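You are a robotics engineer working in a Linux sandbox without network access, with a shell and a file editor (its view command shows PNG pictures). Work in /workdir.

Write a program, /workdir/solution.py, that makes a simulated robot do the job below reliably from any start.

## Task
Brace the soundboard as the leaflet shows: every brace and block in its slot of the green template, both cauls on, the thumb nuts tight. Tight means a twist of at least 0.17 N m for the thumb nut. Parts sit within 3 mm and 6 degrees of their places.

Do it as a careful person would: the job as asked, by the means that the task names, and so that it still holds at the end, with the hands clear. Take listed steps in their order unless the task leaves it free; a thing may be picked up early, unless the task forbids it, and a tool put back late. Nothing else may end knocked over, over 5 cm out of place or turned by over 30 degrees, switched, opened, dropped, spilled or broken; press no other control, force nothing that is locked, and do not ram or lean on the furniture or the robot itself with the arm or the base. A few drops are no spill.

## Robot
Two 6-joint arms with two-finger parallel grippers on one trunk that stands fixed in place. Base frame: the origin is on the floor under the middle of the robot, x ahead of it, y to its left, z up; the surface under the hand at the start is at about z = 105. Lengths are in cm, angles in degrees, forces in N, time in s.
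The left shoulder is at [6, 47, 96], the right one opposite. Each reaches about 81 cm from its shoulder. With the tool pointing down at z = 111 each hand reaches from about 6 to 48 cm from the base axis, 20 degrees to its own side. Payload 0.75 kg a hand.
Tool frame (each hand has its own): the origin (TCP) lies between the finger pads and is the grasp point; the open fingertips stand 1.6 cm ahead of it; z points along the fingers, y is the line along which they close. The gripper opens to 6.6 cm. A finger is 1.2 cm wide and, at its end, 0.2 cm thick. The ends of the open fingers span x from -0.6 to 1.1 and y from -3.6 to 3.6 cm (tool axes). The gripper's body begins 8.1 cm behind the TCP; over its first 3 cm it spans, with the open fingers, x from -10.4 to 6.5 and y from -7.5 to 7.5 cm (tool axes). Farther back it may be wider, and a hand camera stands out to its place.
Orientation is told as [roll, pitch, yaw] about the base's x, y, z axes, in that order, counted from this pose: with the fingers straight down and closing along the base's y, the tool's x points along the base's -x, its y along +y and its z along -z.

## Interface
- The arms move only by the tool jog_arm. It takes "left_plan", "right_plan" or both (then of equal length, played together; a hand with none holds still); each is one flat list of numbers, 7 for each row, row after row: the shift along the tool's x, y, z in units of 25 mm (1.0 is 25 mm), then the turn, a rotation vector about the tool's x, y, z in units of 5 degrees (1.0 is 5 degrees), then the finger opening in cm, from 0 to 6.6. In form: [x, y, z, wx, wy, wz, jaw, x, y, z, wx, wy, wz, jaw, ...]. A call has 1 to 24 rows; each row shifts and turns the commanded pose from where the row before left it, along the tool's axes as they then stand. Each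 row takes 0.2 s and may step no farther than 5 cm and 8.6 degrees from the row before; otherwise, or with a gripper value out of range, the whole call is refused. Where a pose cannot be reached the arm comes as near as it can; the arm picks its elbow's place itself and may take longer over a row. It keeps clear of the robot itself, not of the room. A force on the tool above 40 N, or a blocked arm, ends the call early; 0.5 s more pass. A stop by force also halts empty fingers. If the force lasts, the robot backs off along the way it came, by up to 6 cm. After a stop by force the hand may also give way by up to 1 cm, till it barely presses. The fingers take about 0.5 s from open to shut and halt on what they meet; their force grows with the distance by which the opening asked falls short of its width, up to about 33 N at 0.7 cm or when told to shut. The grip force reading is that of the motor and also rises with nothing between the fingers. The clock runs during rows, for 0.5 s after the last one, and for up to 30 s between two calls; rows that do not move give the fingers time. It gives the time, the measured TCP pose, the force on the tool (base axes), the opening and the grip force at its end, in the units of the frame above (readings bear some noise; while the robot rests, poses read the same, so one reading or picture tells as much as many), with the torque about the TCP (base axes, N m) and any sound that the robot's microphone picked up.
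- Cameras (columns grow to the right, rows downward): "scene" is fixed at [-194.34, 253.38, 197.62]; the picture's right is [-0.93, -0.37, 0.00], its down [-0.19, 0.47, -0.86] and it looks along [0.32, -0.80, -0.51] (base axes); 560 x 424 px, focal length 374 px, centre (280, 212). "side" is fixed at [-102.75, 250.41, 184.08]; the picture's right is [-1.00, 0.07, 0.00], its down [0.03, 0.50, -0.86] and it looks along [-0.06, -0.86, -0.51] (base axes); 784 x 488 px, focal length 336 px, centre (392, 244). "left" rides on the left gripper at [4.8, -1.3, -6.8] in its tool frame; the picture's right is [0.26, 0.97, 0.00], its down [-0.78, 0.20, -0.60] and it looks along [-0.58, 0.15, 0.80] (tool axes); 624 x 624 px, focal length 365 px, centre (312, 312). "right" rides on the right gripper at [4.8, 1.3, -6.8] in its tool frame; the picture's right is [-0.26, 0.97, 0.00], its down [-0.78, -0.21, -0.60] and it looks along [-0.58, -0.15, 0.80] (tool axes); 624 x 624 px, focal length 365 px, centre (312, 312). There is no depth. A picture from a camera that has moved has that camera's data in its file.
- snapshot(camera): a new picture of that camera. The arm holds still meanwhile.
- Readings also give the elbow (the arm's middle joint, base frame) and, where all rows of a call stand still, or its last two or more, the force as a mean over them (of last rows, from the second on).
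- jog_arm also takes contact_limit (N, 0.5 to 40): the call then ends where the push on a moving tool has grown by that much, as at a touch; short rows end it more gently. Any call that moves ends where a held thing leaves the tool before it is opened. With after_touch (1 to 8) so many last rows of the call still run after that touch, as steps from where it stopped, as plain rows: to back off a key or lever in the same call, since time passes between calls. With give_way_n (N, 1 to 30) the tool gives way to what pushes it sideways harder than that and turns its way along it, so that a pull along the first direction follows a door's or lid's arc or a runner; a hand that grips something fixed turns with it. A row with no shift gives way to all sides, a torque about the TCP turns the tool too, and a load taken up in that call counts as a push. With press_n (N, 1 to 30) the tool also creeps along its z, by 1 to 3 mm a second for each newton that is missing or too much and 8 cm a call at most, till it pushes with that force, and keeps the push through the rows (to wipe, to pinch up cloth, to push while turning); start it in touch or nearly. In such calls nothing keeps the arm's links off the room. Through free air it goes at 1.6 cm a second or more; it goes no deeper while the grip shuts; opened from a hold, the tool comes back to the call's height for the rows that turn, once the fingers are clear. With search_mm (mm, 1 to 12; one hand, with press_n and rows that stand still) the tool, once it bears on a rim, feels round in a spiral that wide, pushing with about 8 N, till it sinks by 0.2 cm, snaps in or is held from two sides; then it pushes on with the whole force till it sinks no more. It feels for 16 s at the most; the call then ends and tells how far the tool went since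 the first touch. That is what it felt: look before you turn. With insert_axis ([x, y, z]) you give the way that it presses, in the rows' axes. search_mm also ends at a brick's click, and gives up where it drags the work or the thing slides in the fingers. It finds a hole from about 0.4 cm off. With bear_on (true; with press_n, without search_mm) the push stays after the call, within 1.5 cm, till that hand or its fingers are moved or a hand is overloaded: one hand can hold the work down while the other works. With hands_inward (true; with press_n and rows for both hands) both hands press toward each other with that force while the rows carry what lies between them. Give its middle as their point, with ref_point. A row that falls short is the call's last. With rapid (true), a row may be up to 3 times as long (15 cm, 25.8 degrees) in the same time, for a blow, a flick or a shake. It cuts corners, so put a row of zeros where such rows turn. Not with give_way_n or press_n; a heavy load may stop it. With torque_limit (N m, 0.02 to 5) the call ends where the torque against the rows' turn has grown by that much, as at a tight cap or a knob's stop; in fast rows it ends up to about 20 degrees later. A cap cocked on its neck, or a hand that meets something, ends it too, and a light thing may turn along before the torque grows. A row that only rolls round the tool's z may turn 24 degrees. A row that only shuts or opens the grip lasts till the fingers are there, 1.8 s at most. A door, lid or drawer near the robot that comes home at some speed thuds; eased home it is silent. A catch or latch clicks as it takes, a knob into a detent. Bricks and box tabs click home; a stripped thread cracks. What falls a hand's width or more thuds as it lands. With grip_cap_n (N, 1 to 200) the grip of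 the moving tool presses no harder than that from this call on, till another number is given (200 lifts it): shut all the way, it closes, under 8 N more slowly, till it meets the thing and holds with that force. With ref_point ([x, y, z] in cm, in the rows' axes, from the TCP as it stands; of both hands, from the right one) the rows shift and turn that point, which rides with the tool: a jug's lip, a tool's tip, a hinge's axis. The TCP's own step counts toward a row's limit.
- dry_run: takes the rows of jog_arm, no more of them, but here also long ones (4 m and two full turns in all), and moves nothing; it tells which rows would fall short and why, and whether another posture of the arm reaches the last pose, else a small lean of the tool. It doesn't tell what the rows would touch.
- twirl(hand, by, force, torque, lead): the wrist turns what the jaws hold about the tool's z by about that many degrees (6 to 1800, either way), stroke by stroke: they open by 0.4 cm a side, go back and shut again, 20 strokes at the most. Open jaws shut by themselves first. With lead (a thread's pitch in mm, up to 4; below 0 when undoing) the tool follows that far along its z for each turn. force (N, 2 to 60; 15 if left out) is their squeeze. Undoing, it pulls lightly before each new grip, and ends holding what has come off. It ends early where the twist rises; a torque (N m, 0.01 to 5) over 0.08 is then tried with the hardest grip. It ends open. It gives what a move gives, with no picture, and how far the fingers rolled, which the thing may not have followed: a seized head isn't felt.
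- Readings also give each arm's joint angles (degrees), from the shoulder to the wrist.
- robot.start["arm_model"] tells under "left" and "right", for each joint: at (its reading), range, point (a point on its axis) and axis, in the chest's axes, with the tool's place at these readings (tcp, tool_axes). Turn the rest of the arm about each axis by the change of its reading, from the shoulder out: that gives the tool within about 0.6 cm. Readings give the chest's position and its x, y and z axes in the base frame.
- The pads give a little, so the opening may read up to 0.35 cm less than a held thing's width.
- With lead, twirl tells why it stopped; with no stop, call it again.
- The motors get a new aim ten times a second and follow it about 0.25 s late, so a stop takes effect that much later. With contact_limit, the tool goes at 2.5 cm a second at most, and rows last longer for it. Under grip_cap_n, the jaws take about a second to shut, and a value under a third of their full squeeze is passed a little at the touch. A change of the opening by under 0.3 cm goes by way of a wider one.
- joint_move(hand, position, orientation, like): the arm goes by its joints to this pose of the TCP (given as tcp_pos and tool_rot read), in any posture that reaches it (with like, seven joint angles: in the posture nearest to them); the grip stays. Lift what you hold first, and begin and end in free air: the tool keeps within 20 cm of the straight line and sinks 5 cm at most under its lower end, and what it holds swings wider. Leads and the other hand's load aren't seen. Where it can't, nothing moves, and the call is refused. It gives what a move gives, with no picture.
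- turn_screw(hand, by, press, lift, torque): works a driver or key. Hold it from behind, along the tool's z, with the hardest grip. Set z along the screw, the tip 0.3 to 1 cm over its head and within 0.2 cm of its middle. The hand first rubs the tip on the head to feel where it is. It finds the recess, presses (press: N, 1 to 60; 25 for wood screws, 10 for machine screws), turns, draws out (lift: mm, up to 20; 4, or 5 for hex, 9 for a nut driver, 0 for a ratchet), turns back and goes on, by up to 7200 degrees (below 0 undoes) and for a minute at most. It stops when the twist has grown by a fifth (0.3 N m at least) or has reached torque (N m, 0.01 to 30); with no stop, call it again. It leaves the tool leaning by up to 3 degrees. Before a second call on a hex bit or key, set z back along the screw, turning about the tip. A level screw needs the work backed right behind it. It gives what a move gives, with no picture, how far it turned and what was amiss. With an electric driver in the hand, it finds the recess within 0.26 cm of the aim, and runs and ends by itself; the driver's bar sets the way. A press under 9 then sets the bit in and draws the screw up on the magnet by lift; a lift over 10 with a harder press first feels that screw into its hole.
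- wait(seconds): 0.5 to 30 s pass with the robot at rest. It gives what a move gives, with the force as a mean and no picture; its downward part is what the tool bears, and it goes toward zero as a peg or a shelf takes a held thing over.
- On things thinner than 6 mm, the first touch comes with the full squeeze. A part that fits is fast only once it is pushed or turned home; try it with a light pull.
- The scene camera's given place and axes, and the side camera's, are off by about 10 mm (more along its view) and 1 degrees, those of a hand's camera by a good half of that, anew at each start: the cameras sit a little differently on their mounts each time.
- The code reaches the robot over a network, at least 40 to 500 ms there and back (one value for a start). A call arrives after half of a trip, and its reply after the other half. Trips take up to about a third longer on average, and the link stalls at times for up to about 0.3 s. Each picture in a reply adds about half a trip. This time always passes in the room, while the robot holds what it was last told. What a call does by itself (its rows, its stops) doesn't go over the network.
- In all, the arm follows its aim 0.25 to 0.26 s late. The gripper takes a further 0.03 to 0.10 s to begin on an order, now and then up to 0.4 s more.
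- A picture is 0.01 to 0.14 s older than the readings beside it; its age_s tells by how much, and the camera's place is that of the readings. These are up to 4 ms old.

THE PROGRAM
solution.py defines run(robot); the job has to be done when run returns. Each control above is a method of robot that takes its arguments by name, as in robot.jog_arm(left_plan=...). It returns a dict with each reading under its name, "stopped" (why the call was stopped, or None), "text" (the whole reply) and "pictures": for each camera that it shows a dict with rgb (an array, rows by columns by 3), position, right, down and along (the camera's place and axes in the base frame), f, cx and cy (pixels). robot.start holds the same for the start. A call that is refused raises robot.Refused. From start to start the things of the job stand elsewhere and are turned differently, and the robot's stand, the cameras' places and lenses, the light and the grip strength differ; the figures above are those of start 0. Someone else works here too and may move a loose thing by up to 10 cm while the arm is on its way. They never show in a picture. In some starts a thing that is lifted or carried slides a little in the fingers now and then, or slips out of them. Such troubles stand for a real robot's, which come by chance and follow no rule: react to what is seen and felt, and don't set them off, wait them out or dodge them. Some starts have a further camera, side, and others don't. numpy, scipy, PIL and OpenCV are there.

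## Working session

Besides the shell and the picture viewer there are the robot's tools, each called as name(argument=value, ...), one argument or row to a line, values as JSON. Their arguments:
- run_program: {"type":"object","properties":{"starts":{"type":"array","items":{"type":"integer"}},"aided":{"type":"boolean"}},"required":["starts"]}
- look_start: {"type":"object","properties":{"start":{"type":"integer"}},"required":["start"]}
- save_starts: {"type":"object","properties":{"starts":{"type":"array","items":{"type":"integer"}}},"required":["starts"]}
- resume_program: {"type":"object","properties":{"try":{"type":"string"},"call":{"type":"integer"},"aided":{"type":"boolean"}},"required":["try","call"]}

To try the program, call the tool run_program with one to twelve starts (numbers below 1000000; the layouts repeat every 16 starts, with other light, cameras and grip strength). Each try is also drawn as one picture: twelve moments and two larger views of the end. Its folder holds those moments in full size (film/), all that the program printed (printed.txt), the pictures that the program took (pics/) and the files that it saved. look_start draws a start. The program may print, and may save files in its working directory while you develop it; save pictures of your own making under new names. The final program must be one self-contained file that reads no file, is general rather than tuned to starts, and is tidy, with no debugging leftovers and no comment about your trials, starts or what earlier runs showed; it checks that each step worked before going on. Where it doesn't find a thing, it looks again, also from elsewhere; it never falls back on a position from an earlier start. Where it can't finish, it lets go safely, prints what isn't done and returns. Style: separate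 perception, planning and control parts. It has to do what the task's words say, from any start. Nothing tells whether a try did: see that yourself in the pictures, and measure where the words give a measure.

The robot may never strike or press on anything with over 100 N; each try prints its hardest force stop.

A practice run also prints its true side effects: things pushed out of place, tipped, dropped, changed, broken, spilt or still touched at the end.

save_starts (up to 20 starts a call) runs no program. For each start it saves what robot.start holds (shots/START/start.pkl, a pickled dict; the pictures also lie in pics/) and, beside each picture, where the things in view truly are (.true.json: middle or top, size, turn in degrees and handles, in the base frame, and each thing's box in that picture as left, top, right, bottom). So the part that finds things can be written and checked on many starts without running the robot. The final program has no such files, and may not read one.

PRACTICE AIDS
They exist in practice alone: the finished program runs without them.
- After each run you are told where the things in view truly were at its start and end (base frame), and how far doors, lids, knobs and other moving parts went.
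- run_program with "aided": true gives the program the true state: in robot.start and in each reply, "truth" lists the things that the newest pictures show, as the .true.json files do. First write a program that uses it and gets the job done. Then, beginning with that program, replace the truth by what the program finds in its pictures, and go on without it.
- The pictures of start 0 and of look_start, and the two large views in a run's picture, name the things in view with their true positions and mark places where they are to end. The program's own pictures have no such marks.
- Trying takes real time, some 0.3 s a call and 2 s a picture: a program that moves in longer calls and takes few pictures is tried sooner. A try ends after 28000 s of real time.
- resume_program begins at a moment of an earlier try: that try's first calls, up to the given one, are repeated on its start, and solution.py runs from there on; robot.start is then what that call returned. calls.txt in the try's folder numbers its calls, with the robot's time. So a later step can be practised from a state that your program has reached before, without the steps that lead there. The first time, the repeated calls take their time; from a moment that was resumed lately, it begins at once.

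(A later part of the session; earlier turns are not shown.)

```bash
cd /workdir; cat src/e_planning.py
```

```text
# ======================================================================================
# Planning: grasps, viewpoints and routes
# ======================================================================================

HAND_SOLIDS = [box((-3.3, 3.6), (-7.5, 7.5), (-13, -8.1)), box((3.0, 6.5), (-3.3, 3.3), (-10.5, -6.6)),
               box((-10.4, -3), (-4, 4), (-14, -8.1)), box((-4, 4), (-4, 4), (-24, -13))]
LEAST_SPARE, WORKING_SPARE, STROKE_SPARE = 0.8, 1.1, 1.6
CARRY_COST = 3.0
NUT_GAP, NUT_OPENING = 2.38, 4.0
ARM_STIFFNESS = 7.0     # upward, in N for a cm
MARGIN_LOW, MARGIN_HIGH = np.array([5, 5, 3, 5, 5, 10]), np.array([5, 0.5, 5, 5, 4, 10])
WEDGE_SKIN = np.vstack([skin(FINGER_WEDGE, 0.45), skin(FINGER_ROOT, 1.5)])
BODY_SKIN = np.vstack([skin(s, 1.8) for s in HAND_SOLIDS])


def finger_skin(gap):
    return np.vstack([(WEDGE_SKIN + (0, gap / 2, 0)) * (1, s, 1) for s in (1, -1)])


def in_range(joints):
    return ((joints > JOINT_LOW + MARGIN_LOW) & (joints < JOINT_HIGH - MARGIN_HIGH)).all(axis=-1)


def spare_reach(calibration, side, tools):
    """How much farther the wrist could reach at these poses; below zero where they are out of range."""
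    joints, spare = calibration.joints_for(side, tools)
    return np.where(in_range(joints), spare, -1.0)


def hand_is_clear(relief, tool, gaps, margin=0.1):
    """Whether the fingers, at each of these openings, and the hand's body touch nothing."""
    return (all(relief.headroom(carry(tool, finger_skin(gap)), relief.close) > margin for gap in gaps)
            and relief.headroom(carry(tool, BODY_SKIN), relief.wide) > 0.3)


@dataclass(eq=False)
class Grasp:
    """The tool's pose in the part's frame before and after the fingers shut, and the part's width between them.

    The two differ where the hand comes in aslant, to reach farther, and the fingers roll the part square.
    """
    tool: np.ndarray
    held: np.ndarray
    width: float
    opening: float
    roll: float
    cost: float


def pinch(point, yaw, lean, roll=0.0):
    """The tool pose that puts the middle of the fingertips on a point."""
    tool = pose(rotation=rot(2, yaw) @ rot(0, roll)) @ tool_pose((0, 0, 0), 0, lean)
    return shifted(tool, np.asarray(point) - carry(tool, (PAD_X, 0, TIP_Z)))


def nut_pinch(yaw, lean):
    return pose(rotation=rot(2, yaw)) @ pinch((0, 0, 1.05), 0, lean) @ pose((0, 0, 0.5))


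def grasps_of(kind):
    length, width, height = kind.size
    if kind is NUT:
        return [Grasp(nut_pinch(yaw, lean), nut_pinch(yaw, lean), width, width + 1.2, 0, (lean / 30) ** 2)
                for yaw in range(0, 360, 15) for lean in range(0, 61, 5)]
    rolls = {"brace": (0, -12, 12, -22, 22, -30, 30, -36, 36), "block": (0, -12, 12, -22, 22), "caul": (0,)}[kind.family]
    if kind.family == "block":
        spots = [(0, foot, yaw) for foot in (2.6, 4.4) for yaw in (0, 90, 180, 270)]
        spots += [(u, 4.4, yaw) for u, yaw in ((-1.2, 0), (1.2, 180))]
    else:
        offsets = [u for u in np.arange(-9, 9.1, 1.5) if abs(u) <= 0.3 * length - 1 or not u]
        spots = [(u, 0.3 if kind is CAUL else 0.55, yaw) for u in offsets for yaw in (0, 180)
                 if not kind.notch or abs(u - kind.notch) > 1.9]
    first_touch = kind.notch if kind is UPPER_CROSS else 0
    grasps = []
    for (u, foot, yaw), lean, roll in itertools.product(spots, range(-25, 76, 5), rolls):
        if lean > 55 + 4 * foot or (roll and (lean < 0 or lean % 10 or np.hypot(lean, roll) > 56)):
            continue
        span = length if yaw % 180 else width
        point = (u, 0, foot + 0.49 * abs(np.sin(np.radians(lean))) + 0.004 * abs(roll))
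        cost = ((lean / (30 if lean > 0 else 15)) ** 2 + ((u - first_touch) / 4) ** 2 + 0.7 * bool(yaw % 180) + 0.1 * foot
                + (2 + (roll / 15) ** 2) * bool(roll))
        grasps.append(Grasp(pinch(point, yaw, lean, roll), pinch(point, yaw, lean), span, min(span + 1.2, 6.6), roll, cost))
    return grasps


GRASPS = {kind: grasps_of(kind) for kind in KINDS}
COLLAR_GRASPS = [Grasp(pinch((0, 0, 0.9), yaw, lean), None, 1.5, 3.2, 0, (lean / 30) ** 2)
                 for yaw in range(-90, 91, 15) for lean in range(0, 46, 5)]


def goals_at(board, number):
    """The poses in which a part is right in this place."""
    kind, place = PLACES[number]
    return [board @ place @ flat_pose(0, 0, 0, yaw) for yaw in range(0, 360, 360 if kind.notch else 15 if kind is NUT else 180)]


def posture_costs(calibration, side, tools):
    """How awkward it is to work at these poses; infinite where they are out of reach."""
    joints, spare = calibration.joints_for(side, tools)
    costs = 2.0 / np.maximum(spare, 0.1) + (joints[..., 5] / 150) ** 4 + (joints[..., 3] / 70) ** 2
    return np.where((spare > WORKING_SPARE) & in_range(joints), costs, np.inf)


def places_on_bench(scene, relief, kind):
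    """Free places on the bench where a part can be set down to be taken anew."""
    low, high = scene.bench_limits()
    places = np.array(list(itertools.product(np.arange(low[0] + 6, 16, 6), np.arange(low[1] + 8, high[1] - 6, 6), [TABLE_Z],
                                             range(0, 360 if kind.notch else 180, 30))))
    poses = scene.home @ pose(places[:, :3], rot(2, places[:, 3]))
    points = carry_all(poses, PART_SKIN[kind])
    free = (relief.wide[grid_cells(points)].max(axis=1) < TABLE_Z + 0.1) & (scene.bare[grid_cells(points)].mean(axis=1) > 0.8)
    return poses[free & (carry_all(inverse(scene.home), points)[..., :2] > low + 3).all(axis=(1, 2))]


def places_on_template(scene, relief, kind):
    """Free places on the template, which both arms reach, where a part stands firmly."""
    places = np.array(list(itertools.product(np.arange(-12, 12.1, 1.5), np.arange(-18, 18.1, 1.5), [TEMPLATE_Z],
                                             range(0, 360 if kind.notch else 180, 15))))
    local = pose(places[:, :3], rot(2, places[:, 3]))
    length, width, _ = kind.size
    feet = np.array([[(x * length * along, y * (width / 2 + out), 0) for along in np.linspace(0.2, 0.45, 6) for out in (-0.15, 0.2)]
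                     for x, y in itertools.product((1, -1), repeat=2)])
    green = on_green(carry_all(local[:, None], feet)).reshape(len(local), 4, 6, 2).all(axis=3)
    poses = scene.board @ local[(green.mean(axis=2) > 0.4).all(axis=1)]
    poses = poses[relief.snug[grid_cells(carry_all(poses, PART_SKIN[kind]))].max(axis=1, initial=0) < TEMPLATE_Z + 0.1]
    return poses[np.random.default_rng(0).permutation(len(poses))[:200]]


@dataclass
class Carry:
    """One arm takes a part with this grasp and sets it down at this pose."""
    side: str
    grasp: Grasp
    goal: np.ndarray


def plan_carries(scene, part, goals, shunned=()):
    """The easiest series of up to three carries that brings a part to one of the goals, and its cost.

    The shunned grasps, pairs of side and grasp, are avoided for the first carry.
    """
    relief = scene.relief(part)
    direct = search_carries(scene, relief, part, goals, np.zeros((0, 4, 4)), shunned)
    if direct[1] < 2 * CARRY_COST + 2:
        return direct
    rests = np.concatenate([places_on_bench(scene, relief, part.kind), places_on_template(scene, relief, part.kind)])
    return min(direct, search_carries(scene, relief, part, goals, rests, shunned), key=lambda plan: plan[1])


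def search_carries(scene, relief, part, goals, rests, shunned):
    grasps = GRASPS[part.kind]
    nodes = np.concatenate([[part.pose], goals, rests])
    first_rest = 1 + len(goals)
    square = np.flatnonzero([not g.roll for g in grasps])
    tools, helds, own = (np.array([getattr(g, name) for g in grasps]) for name in ("tool", "held", "cost"))
    shapes, shape_of = np.unique(helds.round(6), axis=0, return_inverse=True)
    put = np.array([posture_costs(scene.calibration, side, nodes[:, None] @ shapes)[:, shape_of.ravel()] for side in SIDES])
    take = np.full_like(put, np.inf)
    take[:, first_rest:, square] = put[:, first_rest:, square]
    take[:, 0] = [posture_costs(scene.calibration, side, part.pose @ tools) for side in SIDES]
    take += own + CARRY_COST
    put[:, 0] = np.inf
    put[:, 1:first_rest] += np.where([bool(g.roll) for g in grasps], np.inf, 0)
    for side, grasp in shunned:
        take[SIDES.index(side), 0, grasps.index(grasp)] += 3
    checked = set()
    for _ in range(300):
        cost, path = cheapest_path(take, put, first_rest)
        if path is None:
            break
        blocked = False
        for s, g, start, end in path:
            for table, node, tool in ((take, start, grasps[g].tool), (put, end, grasps[g].held)):
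                if (id(table), node, g) not in checked:
                    checked.add((id(table), node, g))
                    if not hand_is_clear(relief, nodes[node] @ tool, (grasps[g].width + 0.4, grasps[g].opening)):
                        table[:, node, g], blocked = np.inf, True
        if not blocked:
            return [Carry(SIDES[s], grasps[g], nodes[end]) for s, g, _, end in path], cost
    return None, np.inf


def cheapest_path(take, put, first_rest):
    """From node 0 to a goal, given the costs (side, node, grasp) of taking and putting. Steps are (side, grasp, from, to)."""
    reached = np.r_[0.0, np.full(take.shape[1] - 1, np.inf)]
    layers, best = [], (np.inf, None)
    for _ in range(3):
        holding = take + reached[:, None]
        origin = holding.argmin(axis=1)
        total = put + holding.min(axis=1)[:, None]
        total = np.moveaxis(total, 1, 0).reshape(len(reached), -1)
        layers.append((origin, total.argmin(axis=1)))
        reached = total.min(axis=1)
        node = 1 + reached[1:first_rest].argmin()
        if reached[node] < best[0]:
            best = reached[node], []
            for origin, choice in layers[::-1]:
                s, g = divmod(choice[node], take.shape[2])
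                best[1].insert(0, (s, g, origin[s, g], node))
                node = origin[s, g]
        if best[0] < (len(layers) + 1) * (CARRY_COST + 0.5):
            break
    return best


def touch_way(top):
    """Poses and pushes, in a place's frame, that set a part down there from that height."""
    heights = np.r_[np.linspace(top, -0.1, 4), np.full(3, -0.1)]
    return pose(heights[:, None] * UP), np.array([0, 0, 0, 0, 1.5, 3.5, 3.5])[:, None] * -UP


def sway_way(ledge, top, along, across, twist, sink):
    """Poses and pushes that lower a part onto a ledge, swaying it along, across and round so that it finds its way in.

    They begin that far over the ledge. From the depth of sink on, the part is pushed instead of being aimed lower.
    """
    depth = np.r_[np.arange(-top, 0.4, 0.0225), 0.55, 0.6, 0.6]
    rows = np.arange(1, len(depth) + 1)[:, None]
    swing = np.sin(2 * np.pi * rows / (9, 4, 6.5)) * np.clip((len(depth) - 2 - rows) / 4, 0, 1)
    down = ARM_STIFFNESS * np.maximum(depth - sink, 0)
    poses = pose(np.c_[swing[:, :2] * (along, across), ledge - np.minimum(depth, sink)], rot(2, twist * swing[:, 2]))
    return poses, np.c_[0.4 * np.minimum(down, 2)[:, None] * swing[:, :2], -down]


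def circling_way(height, down, sideways, twist):
    """Poses and pushes that press a part down while pushing it round in circles, which eases it past friction."""
    beat = 2 * np.pi * np.arange(1, 17) / 8
    size = np.r_[0.3, 0.7, np.ones(11), 0.6, 0, 0]
    poses = pose(UP * height, rot(2, twist * size * np.cos(beat)))
    return poses, np.c_[sideways * size * np.cos(beat), sideways * size * np.sin(beat), np.full(16, -down)]


def plan_stroke(calibration, relief, side, seat, shift):
    """The widest clockwise sweep by which a hand can turn a nut once its seat is shifted so: tool poses, 5 degrees apart."""
    outward = seat + shift - shoulder(side)
    yaws = np.degrees(np.arctan2(outward[1], outward[0])) + np.arange(140, -141, -5)
    best = np.zeros((0, 4, 4))
    for lean in range(0, 56, 5):
        tools = shifted(nut_pinch(yaws, lean), seat)
        joints, spare = calibration.joints_for(side, shifted(tools, shift + 0.5 * UP))
        good = (spare > STROKE_SPARE) & in_range(joints) & (joints[:, 4] > 22)
        good[good] = [hand_is_clear(relief, tool, (2.5, NUT_OPENING), 0.05) for tool in tools[good]]
        edges = np.flatnonzero(np.diff(np.r_[0, good, 0]))
        for first, last in zip(edges[::2], edges[1::2]):
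            if last - first > 1.1 * len(best):
                best = tools[first:last]
    return best


def plan_handle(scene, shift):
    """The arm, the handle (a caul or a bare stud's collar; board's frame) and the grasp that best slide the board so."""
    cauls = [p for p in scene.parts if p.placed and p.kind is CAUL]
    handles = [(PLACES[p.slot][1], p, [g for g in GRASPS[CAUL] if not g.roll]) for p in cauls]
    handles += [(flat_pose(x, y, BOARD_Z, 0), None, COLLAR_GRASPS) for x, y in STUDS if not cauls]
    options = []
    for (handle, part, grasps), side in itertools.product(handles, SIDES):
        relief, tools = scene.relief(part), scene.board @ handle @ np.array([g.tool for g in grasps])
        lever = np.cross(tools[:, :3, 3] - scene.board[:3, 3], unit(shift))[:, 2]
        costs = sum(posture_costs(scene.calibration, side, shifted(tools, share * shift)) for share in (0, 1.05))
        costs += np.abs(lever) / 2 + [g.cost for g in grasps]
        if part is None:
            costs[np.abs(tools[:, :3, 1] @ unit(shift)) < 0.8] = np.inf
        clear = (n for n in np.argsort(costs)[:40]
                 if np.isfinite(costs[n]) and hand_is_clear(relief, tools[n], (grasps[n].width + 0.8, grasps[n].opening)))
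        options += [(costs[n], side, handle, grasps[n]) for n in itertools.islice(clear, 1)]
    return min(options, key=lambda option: option[0])[1:] if options else None


def best_stroke(scene, nut, board):
    """The arm that turns a nut by the widest stroke, with the board at this pose, and that stroke."""
    seat = PLACES[nut][1][:3, 3]
    shift = board[:3, 3] - scene.board[:3, 3]
    relief = scene.relief(next((p for p in scene.parts if p.slot == nut), None))
    strokes = {side: plan_stroke(scene.calibration, relief, side, carry(scene.board, seat), shift) for side in SIDES}
    return max(strokes.items(), key=lambda item: len(item[1]))


def board_berths(scene):
    """Poses to which the board can be slid sideways over free bench, the nearest first."""
    low, high = scene.bench_limits()
    loose = [carry(p.pose, PART_SKIN[p.kind]) for p in scene.parts if p.on_bench]
    berths = []
    for s in (1, -1):
        for distance in range(3, 46, 3):
            board = shifted(scene.board, s * distance * scene.home[:3, 1])
            sideways = carry(inverse(scene.home) @ board, BOARD_SOLID.corners)[:, 1]
            if (sideways.min() < low[1] + 3 or sideways.max() > high[1] - 1
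                    or any(BOARD_SOLID.moved(board).clearance(points).min() < 2.5 for points in loose)):
                break
            berths.append((distance, board))
    return [board for _, board in sorted(berths, key=lambda berth: berth[0])]


def arm_solids(calibration, side, joints):
    """An arm's hand and links, coarsely."""
    tool = calibration.tool(side, joints)
    elbow, wrist, _ = arm_chain(side, joints)
    cube = box((-4.5, 4.5), (-4.5, 4.5), (-4.5, 4.5)).corners
    return ([s.moved(tool) for s in HAND_SOLIDS + [box((-2, 3.6), (-6, 6), (-8.1, 1.6))]]
            + [Solid(np.vstack([cube + a, cube + b])) for a, b in ((elbow, wrist), (shoulder(side), elbow))])


def within_reach(calibration, side, tools):
    """The poses, each drawn in towards the shoulder and kept within the joints' ranges."""
    tools = np.array(tools)
    for _ in range(4):
        lack = np.maximum(LEAST_SPARE + 0.3 - calibration.joints_for(side, tools)[1], 0)
        inward = unit((shoulder(side) - tools[..., :3, 3] + HAND * tools[..., :3, 2]) * (1, 1, 0))
        tools = shifted(tools, inward * lack[..., None])
    return calibration.tool(side, np.clip(calibration.joints_for(side, tools)[0], JOINT_LOW + MARGIN_LOW + 0.1, JOINT_HIGH - MARGIN_HIGH - 0.1))


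def straight(a, b, shift=3.0, angle=6.0):
    """Poses along the straight way from a to b, without a."""
    step = difference(a, b)
    count = int(max(1, np.ceil(np.linalg.norm(step[:3]) / shift), np.ceil(np.linalg.norm(step[3:]) / angle)))
    return blend(a, b, np.arange(1, count + 1) / count)


def plan_route(calibration, side, start, goal, points, relief, others):
    """Poses that take the tool up, across as low as is safe, and down to the goal; None if no way is clear.

    The points (tool axes) are those of the hand and of what it holds.
    """
    for lift in (0, 2, 4, 6, 9, 13, 18, 24):
        level = min(start[2, 3], goal[2, 3]) + lift
        ends = [shifted(t, UP * max(0, level - t[2, 3])) for t in (start, goal)]
        ends = [e if e[2, 3] == t[2, 3] else within_reach(calibration, side, e) for e, t in zip(ends, (start, goal))]
        joints = [calibration.joints_for(side, t)[0] for t in ends]
        share = np.linspace(0, 1, 61)
        across = calibration.tool(side, joints[0] + share[:, None] * (joints[1] - joints[0]))
        floor = ends[0][2, 3] + share * (ends[1][2, 3] - ends[0][2, 3])
        across[1:-1] = within_reach(calibration, side, shifted(across, UP * (floor - across[:, 2, 3])[:, None]))[1:-1]
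        swept = carry_all(across, points)
        if relief.headroom(swept, relief.roomy).min() < 1.2 or spare_reach(calibration, side, across[1:]).min() < 0:
            continue
        if any(solid.clearance(swept[::3, ::4]).min() < 2.0 for solid in others):
            continue
        steps = difference(across[:-1], across[1:])
        effort = np.maximum(np.linalg.norm(steps[:, :3], axis=1) / 3.6, np.linalg.norm(steps[:, 3:], axis=1) / 6.8)
        effort = np.concatenate([[0], np.cumsum(effort)])
        picks = np.searchsorted(effort, np.linspace(0, effort[-1] - 1e-9, int(effort[-1]) + 2)[1:])
        rise = list(straight(start, ends[0])) if ends[0][2, 3] > start[2, 3] else []
        fall = list(straight(ends[1], goal)) if ends[1][2, 3] > goal[2, 3] else []
        return rise + list(across[np.unique(np.r_[picks, 60])]) + fall
    return None


def plan_looks(scene, side, points, near, distance, relief, others, slant=0.0, sides=()):
    """Tool poses from which the open hand's camera shows the points well, the best first.

    Wanted are a pose close to the given one, about that distance, a view about that far from the vertical,
    and, where directions are given, a view from well to one of those sides.
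    """
    calibration = scene.calibration
    mount = calibration.mount(side)
    eye, middle = mount[:3, 3], points.mean(axis=0)
    heading = yaw_of(near @ pose(rotation=TOOL_DOWN))
    options = np.array(list(itertools.product(range(-90, 91, 15), range(-20, 41, 10), (8, 20, 32), (1, 1.3, 1.7, 2.2, 3))))
    yaw, lean, ahead, farther = options.T
    aim = unit(np.c_[-np.sin(np.radians(ahead)), -eye[1] / 12 + 0 * ahead, np.cos(np.radians(ahead))])
    tools = tool_pose(middle, heading + yaw, lean)
    tools = tools @ pose(-eye - aim * (distance * farther)[:, None])
    cameras = tools @ mount
    local = carry_all(inverse(cameras), points)
    seen = (np.abs(local[..., :2]) < 0.8 * local[..., 2:]).all(axis=-1)
    in_tool = carry_all(inverse(tools), points)
    for finger in finger_solids(6.6) + finger_solids(6.6, FINGER_ROOT):
        seen &= ~finger.hides(eye, in_tool, 0.4)
    travel = difference(near, tools)
    steepness = np.degrees(np.arccos(unit(cameras[:, :3, 3] - middle)[:, 2]))
    costs = (12 * (1 - seen.mean(axis=1)) + 2 * np.log(farther) + ((steepness - slant) / 40) ** 2
             + np.linalg.norm(travel[:, :3], axis=1) / 40 + np.linalg.norm(travel[:, 3:], axis=1) / 60)
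    if len(sides):
        costs += 10 * np.maximum(0.55 - (unit(cameras[:, :3, 3] - middle) @ np.transpose(sides)).max(axis=1), 0)
    costs[spare_reach(calibration, side, tools) < LEAST_SPARE + 0.3] = np.inf
    hand = np.vstack([BODY_SKIN, finger_skin(6.6)[::5]])
    blockers = [s for s in scene.solids() + others + [BOARD_SOLID.moved(scene.board)] if s.clearance(points).min() > 0.05]
    ranked = []
    for n in np.argsort(costs)[:120]:
        swept = carry(tools[n], hand)
        if np.isinf(costs[n]) or len(ranked) == 12:
            break
        if relief.headroom(swept, relief.wide) > 1.5 and all(s.clearance(swept).min() > 3 for s in others):
            hidden = np.any([s.hides(cameras[n, :3, 3], points) for s in blockers], axis=0).mean() if blockers else 0
            ranked.append((costs[n] + 10 * hidden, n))
    return [tools[n] for _, n in sorted(ranked)]
```

```bash
cd /workdir; cat src/g_rig.py src/i_job.py
```

```text
# ======================================================================================
# Skills: looking, travelling, picking up and setting down
# ======================================================================================

@dataclass
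class Load:
    """A part in a hand, and its pose in the tool's frame."""
    part: Part
    grasp: Grasp
    hold: np.ndarray


def rest_pose(side):
    return tool_pose((30, 40 * SIGN[side], 112), 0, -10)


class Rig:
    """Both arms and what they know of the scene."""

    def __init__(self, robot):
        self.scene = Scene()
        self.calibration = self.scene.calibration
        self.arms = {side: Arm(robot, side, self.calibration) for side in SIDES}
        self.loads = dict.fromkeys(SIDES)

    def other_arm(self, side):
        return arm_solids(self.calibration, other(side), self.arms[other(side)].joints)

    def travel(self, side, goal, jaw=None):
        """Takes the tool, and what it holds, to a pose by a clear route."""
        arm, load = self.arms[side], self.loads[side]
        points = np.vstack([finger_skin(arm.gap)[::3], finger_skin(arm.gap if jaw is None else jaw)[::3], BODY_SKIN]
                           + ([carry(load.hold, PART_SKIN[load.part.kind])] if load else []))
        relief = self.scene.relief(load and load.part)
        route = plan_route(self.calibration, side, arm.tool, goal, points, relief, self.other_arm(side))
        if route is None and not self.at_rest(other(side)):
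            self.rest(other(side))
            route = plan_route(self.calibration, side, arm.tool, goal, points, relief, self.other_arm(side))
        if route is None:
            raise Setback("no clear way")
        if not arm.follow(route + [goal], jaw):
            raise Setback(arm.stopped)
        arm.anchor()

    def at_rest(self, side):
        return np.linalg.norm(self.arms[side].tool[:3, 3] - rest_pose(side)[:3, 3]) < 4

    def rest(self, side):
        if not self.at_rest(side):
            self.travel(side, rest_pose(side))

    def look(self, side):
        """Takes a picture and learns from it where the board is."""
        view, load = self.arms[side].snapshot(), self.loads[side]
        self.scene.locate(view)
        if load:
            load.part.pose = view.tool @ load.hold
        self.scene.learn_board(view, self.other_arm(side))
        return view

    def glide(self, side, goal):
        """A move high above everything, for when the scene isn't known yet."""
        arm = self.arms[side]
        goal = within_reach(self.calibration, side, goal)
        start, end = (self.calibration.joints_for(side, t)[0] for t in (arm.tool, goal))
        count = len(straight(arm.tool, goal)) + 1
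        way = self.calibration.tool(side, np.linspace(start, end, count + 1)[1:])
        heights = np.linspace(arm.tool[2, 3], goal[2, 3], count + 1)[1:]
        arm.follow(list(within_reach(self.calibration, side, shifted(way, UP * (heights - way[:, 2, 3])[:, None]))) + [goal], 6.6)

    def find_board(self):
        scene = self.scene
        for side in SIDES:
            arm = self.arms[side]
            self.glide(side, shifted(arm.tool, UP * max(1, 113 - arm.tool[2, 3])))
            arm.anchor()
        for side in SIDES:
            s = SIGN[side]
            self.glide(other(side), rest_pose(other(side)))
            places = [(38, 14, -30, -10), (44, 8, -50, 5), (34, 24, -20, -5), (30, 4, -15, 0), (48, 20, -60, 10), (28, 30, -45, 10)]
            for x, y, yaw, lean in places:
                self.glide(side, tool_pose((x, s * y, 112), s * yaw, lean))
                view = self.arms[side].snapshot()
                scene.locate(view)
                scene.learn_tint(view)
                scene.learn_fingers(view)
                scene.learn_board(view)
                if scene.counts[side, "board"] >= 2:
                    break
            else:
                raise Setback("the board isn't to be seen")
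            for x, y, z, yaw, lean in ((-9, 8, 97, -75, 20), (-8, 12, 98, 15, -10)):
                self.glide(side, scene.board @ tool_pose((x, s * y, z), s * yaw, lean))
                self.look(side)
            self.glide(side, shifted(self.arms[side].tool, (-8, 8 * s, 112 - self.arms[side].tool[2, 3])))

    def use(self, side):
        """Gets the other arm out of the way."""
        self.rest(other(side))
        return self.arms[side]

    def survey(self, turn=0.0):
        """Looks over both halves of the bench."""
        for side in SIDES[::-1]:
            s = SIGN[side]
            self.use(side)
            for x, y, z, lean in ((-17, 27, 112, -10), (-17, 39, 112, -10), (-17, 50, 112, -10), (-2, 44, 110, 0)):
                goal = self.scene.home @ tool_pose((x, s * y, z), turn, lean)
                self.travel(side, within_reach(self.calibration, side, goal), 6.6)
                view = self.look(side)
                self.scene.learn_tint(view)
                self.scene.learn_parts(view)

    def nearer_side(self, point):
        return "left" if point[1] > 0 else "right"

    def look_at(self, side, points, near, distance, slant=15.0, sides=()):
        """Brings the open hand to where it sees the points, and takes a picture."""
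        near = self.use(side).tool if near is None else near
        for goal in plan_looks(self.scene, side, points, near, distance, self.scene.relief(), self.other_arm(side), slant, sides)[:4]:
            try:
                self.travel(side, goal, 6.6)
            except Setback:
                if self.arms[side].stopped:
                    raise
                continue
            return self.look(side)
        raise Setback("no place to look from")

    def look_around(self, point, radius, distance, slant=15.0):
        """Notes the loose parts round a point of the bench."""
        ring = point + cylinder(radius, 0, 1, facets=8).corners[::2]
        self.scene.learn_parts(self.look_at(self.nearer_side(point), ring, None, distance, slant))

    def complete_survey(self):
        """Looks more closely at what may have been mistaken or is still unexplained, as long as parts are missing."""
        for part in self.scene.surplus():
            if part in self.scene.surplus():
                self.look_around(part.pose[:3, 3], part.kind.size[0] / 2 + 2, max(20, 1.3 * part.kind.size[0]))
        visited = []
        while self.scene.missing() and len(visited) < 8:
            patches = [p for p in self.scene.unexplained() if all(np.linalg.norm(p.mean(axis=0) - v) > 5 for v in visited)]
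            if not patches:
                break
            visited.append(patches[0].mean(axis=0))
            radius = np.clip(np.linalg.norm(patches[0] - visited[-1], axis=1).max() + 2, 5, 15)
            say('closer', [k.name for k in self.scene.missing()], f6(visited[-1]), radius)
            self.look_around(visited[-1], radius, 20 + 1.5 * radius)

    def search(self, point):
        """Looks for missing parts: round a point first, then wherever the bench is unexplained, then all over it."""
        for radius, distance, slant in ((13, 32, 10), (16, 42, 30)):
            if self.scene.missing():
                self.look_around(point, radius, distance, slant)
        self.complete_survey()
        if self.scene.missing():
            self.scene.bare[:] = 0
            self.survey(15.0)
            self.complete_survey()

    def inspect(self, side, part, near, sides=()):
        """Measures a loose part from close by."""
        length = part.kind.size[0]
        points = carry(part.pose, part.kind.solid.corners * (1 + 1.5 / length, 1, 1))
        view = self.look_at(side, points, near, max(20, 1.15 * length), 35 if sides else 15, sides)
        if part.on_bench and part in self.scene.learn_parts(view):
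            return
        if part not in self.scene.parts or not self.scene.track(view, part):
            raise Lost(part)

    def sight_board_anew(self, side):
        """Measures where the board is, after it may have been moved."""
        for distance, slant in ((30, 15), (24, 35), (40, 25), (45, 10)):
            before = self.scene.counts[side, "board"]
            view = self.look_at(side, carry(self.scene.board, TEMPLATE_RIM[::20] * 0.8 + TEMPLATE_Z * UP), None, distance, slant)
            if self.scene.counts[side, "board"] > before:
                return
            self.scene.loosen_board(3.0, 6.0, spot_board(view) if distance > 30 else None)
            if self.scene.learn_board(view, self.other_arm(side)):
                return
        raise Setback("the board isn't to be seen")


# ======================================================================================
# The job
# ======================================================================================

SLOT_PLACES, CAUL_PLACES, NUT_PLACES = ([n for n, (kind, _) in enumerate(PLACES) if kind.family in families]
                                        for families in (("brace", "block"), ("caul",), ("nut",)))
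GOOD_STROKE = 11     # poses, 5 degrees apart


class Job(Hands):
    """Works through the leaflet, looking again and retrying where a step fails."""

    def attempt(self, step, *arguments, tries=4):
        """Repeats a step till it reports success, tidying up after each setback. Tells whether it succeeded."""
        trouble = None
        for _ in range(tries):
            try:
                if trouble:
                    self.recover(trouble)
                trouble = None
                if step(*arguments):
                    return True
            except (Setback, ValueError, cv2.error) as setback:
                say('SETBACK', repr(setback), clock(self), '' if isinstance(setback, Setback) else __import__('traceback').format_exc())
                trouble = setback
        if trouble:
            self.recover(trouble)
        return False

    def back_off(self, side):
        """Lifts a hand clear of what is under it. Gives the part that has slipped out of it, if one has."""
        arm, load = self.arms[side], self.loads[side]
        slipped = load and arm.gap < load.grasp.width - 0.45 and load.part
        if load:
            load.part.pose = arm.tool @ load.hold
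        if slipped:
            self.loads[side] = None
        if arm.tool[2, 3] < 92:
            if not self.loads[side]:
                arm.relax()
                arm.set_jaw(min(6.6, max(arm.jaw, arm.gap + 1.0)))
            arm.follow(straight(arm.tool, within_reach(self.calibration, side, shifted(arm.tool, 4 * UP)), 1.0))
        arm.anchor()
        return slipped

    def recover(self, trouble):
        """Gets the hands free and the knowledge of the scene right again."""
        lost = [part for part in map(self.back_off, SIDES) if part] + ([trouble.part] if isinstance(trouble, Lost) else [])
        self.scene.parts = [p for p in self.scene.parts if p not in lost]
        for side in SIDES:
            if self.loads[side]:
                self.set_aside(side)
        for part in lost:
            self.search(part.centre * (1, 1, 0) + TABLE_Z * UP)
        if not lost and self.scene.home is not None:
            self.scene.loosen_board(0.3, 1.0)
            self.sight_board_anew(min(SIDES, key=self.at_rest))

    def occupant(self, number):
        return next((p for p in self.scene.parts if p.slot == number), None)

    def choose(self, number, shunned):
        """The loose part that is easiest to bring to a place, and the carries that do it."""
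        kind, goals = PLACES[number][0], goals_at(self.scene.board, number)
        if not any(p.kind is kind and not p.placed for p in self.scene.parts):
            self.search(carry(self.scene.home, (0, 35 if kind.family == "brace" else -35, TABLE_Z)))
        plans = [(*plan_carries(self.scene, p, goals, shunned), p) for p in self.scene.parts if p.kind is kind and not p.placed]
        carries, _, part = min(plans, key=lambda plan: plan[1], default=(None, None, None))
        if carries is None:
            raise Setback(f"no {kind.name} is in reach")
        return part, carries

    def find_notch(self, side, part):
        """Turns a cross brace's frame towards its notch."""
        for _ in range(3):
            if abs(part.notch_votes) < 0.8:
                self.inspect(side, part, None, [part.pose[:3, 1], -part.pose[:3, 1]] * (part.kind is UPPER_CROSS))
        say('  votes %.2f' % part.notch_votes)
        if part.notch_votes < 0:
            part.pose, part.notch_votes = part.pose @ HALF_TURN, -part.notch_votes

    def advance(self, number, shunned):
        """Makes one carry towards filling a place. Tells whether the place is now filled."""
        part, carries = self.choose(number, shunned)
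        side = carries[0].side
        self.use(side)
        self.inspect(side, part, part.pose @ carries[0].grasp.tool)
        if part.kind.notch:
            self.find_notch(side, part)
        carries, _ = plan_carries(self.scene, part, goals_at(self.scene.board, number), shunned)
        if carries is None or part.kind is not PLACES[number][0]:
            raise Setback(f"the {part.kind.name} can't be brought to its place")
        first = carries[0]
        say(' carry', part.kind.name, f6(part.centre), '>'.join(c.side[0] + gdesc(c.grasp) for c in carries), 't', clock(self))
        self.use(first.side)
        shunned.append((first.side, first.grasp))
        place = inverse(self.scene.board) @ first.goal
        self.pick(first.side, part, first.grasp)
        if len(carries) > 1:
            self.put_down(first.side, first.goal)
            shunned.clear()
            return False
        if not self.seat(first.side, place):
            raise Setback(f"the {part.kind.name} didn't go into its place")
        self.release(first.side)
        part.slot, part.turned = number, 0.0
        part.pose = self.scene.board @ (nut_place(number, 0) if part.kind is NUT else place)
        return self.confirm(first.side, part)

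    def confirm(self, side, part):
        """Looks, from both sides if need be, whether a part is at home in its place. If not, it counts as loose again."""
        views, sides = [], [part.pose[:3, 1], -part.pose[:3, 1]]
        for limit in (0.16, 0.22):
            views.append(self.look_at(side, part.solid.corners, None, max(16, 0.9 * part.kind.size[0]), 38, sides))
            misfit = self.scene.misfit_in_place(views, part)
            say('  confirm %.2f' % misfit, 'TRUE', true_offset(self, part))
            if misfit < limit + 0.1 * (part.slot not in SLOT_PLACES):
                return True
            sides = [min(sides, key=lambda s: s @ (views[0].camera[:3, 3] - part.centre))]
        part.slot, part.pose = None, shifted(part.pose, 0.15 * UP)
        return False

    def fill(self, number):
        """Puts the right part into a place, unless it is there."""
        return bool(self.occupant(number)) or self.attempt(self.advance, number, [], tries=9)

    def draw_board(self):
        """Draws the board nearer, as far as it rests safely on the bench, so that the arms reach all its places."""
        pull = np.clip(-self.scene.bench_limits()[0][0] - FOOT_X - 1.7, 0, 5.6)
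        return self.move_board(carry(self.scene.home, (-pull, 0, 0)))

    def return_board(self):
        """Slides the board back to just short of where it was, clear of the leaflet."""
        return self.move_board(carry(self.scene.home, (-2.4, 0, 0)))

    def berth_for(self, number):
        """Slides the board sideways, if a stud is too far from both arms for a good stroke."""
        best = len(best_stroke(self.scene, number, self.scene.board)[1]), None
        for board in board_berths(self.scene) if best[0] < GOOD_STROKE else []:
            best = max(best, (len(best_stroke(self.scene, number, board)[1]), board), key=lambda option: option[0])
            if best[0] > GOOD_STROKE + 2:
                break
        return best[1] is None or self.move_board(best[1][:3, 3])

    def fasten(self, number):
        """Puts a nut on a stud, unless one is there, and tightens it."""
        self.attempt(self.berth_for, number, tries=2)
        return self.fill(number) and self.attempt(lambda: self.screw_down(self.occupant(number)))

    def fasten_all(self):
        """Tightens the nuts, the near ones first. Tightening one end of a caul may slacken the other, which is tried again."""
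        queue = sorted(NUT_PLACES, key=lambda n: PLACES[n][1][0, 3])
        for _ in range(10):
            number = queue.pop(0)
            before = self.occupant(number).turned if self.occupant(number) else 0
            if self.fasten(number) and self.occupant(number).turned > before + 60:
                mate = next(n for n in NUT_PLACES if n != number and PLACES[n][1][1, 3] == PLACES[number][1][1, 3])
                queue += [mate] * (mate not in queue)
            dump(self, 'n%d' % _)
            if not queue:
                break

    def review(self, numbers):
        """Looks once more at parts that are in their places; those that have come out count as loose again."""
        parts = [p for p in map(self.occupant, numbers) if p and p.kind is not LOWER_CROSS]
        for side in SIDES:
            own = [p for p in parts if (PLACES[p.slot][1][1, 3] > -5) == (side == "left")]
            parts = [p for p in parts if p not in own]
            view = own and self.look_at(side, np.vstack([p.solid.corners for p in own]), None, 26, 30)
            for part in own:
                if self.scene.misfit_in_place([view], part) > 0.22:
                    self.confirm(side, part)
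        return True

    def fill_all(self, numbers):
        """Fills places in their order, then checks them all. Tells whether all are filled."""
        for _ in range(3):
            for number in numbers:
                if not self.occupant(number):
                    if not self.fill(number):
                        return False
                    dump(self, 'p%d' % number)
            self.attempt(self.review, numbers)
            if all(map(self.occupant, numbers)):
                return True
        return False

    def take_stock(self):
        if min(self.scene.counts[side, "board"] for side in SIDES) < 2:
            self.find_board()
        self.survey()
        self.complete_survey()
        return True

    def brace(self):
        """Does the job, step by step."""
        if self.attempt(self.take_stock):
            dump(self, 'survey')
            self.attempt(self.draw_board)
            dump(self, 'drawn')
            self.assemble()

    def assemble(self):
        if self.fill_all(SLOT_PLACES) and self.fill_all(CAUL_PLACES):
            self.fasten_all()
        self.attempt(self.return_board)

    def clear_hands(self):
        """Sets down what the hands still hold and draws them back."""
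        for side in SIDES:
            if self.loads[side]:
                self.set_aside(side)
            self.rest(side)
        return True

    def undone(self):
        """What is left to do, in words."""
        left = [f"a {kind.name} isn't in its place" for n, (kind, _) in enumerate(PLACES) if not self.occupant(n)]
        left += ["a thumb nut isn't tight" for p in self.scene.parts if p.placed and p.kind is NUT and not p.tight]
        if self.scene.home is not None and np.linalg.norm(difference(self.scene.home, self.scene.board)[:3]) > 4.5:
            left.append("the board isn't back in its place")
        return left


def run(robot):
    job = Job(robot)
    try:
        job.brace()
    except Setback as setback:
        print("Stopped:", setback)
    try:
        job.attempt(job.clear_hands)
    except Setback as setback:
        print("The hands couldn't be drawn back:", setback)
    print("Not done: " + "; ".join(job.undone()) if job.undone() else "The soundboard is braced.")
```

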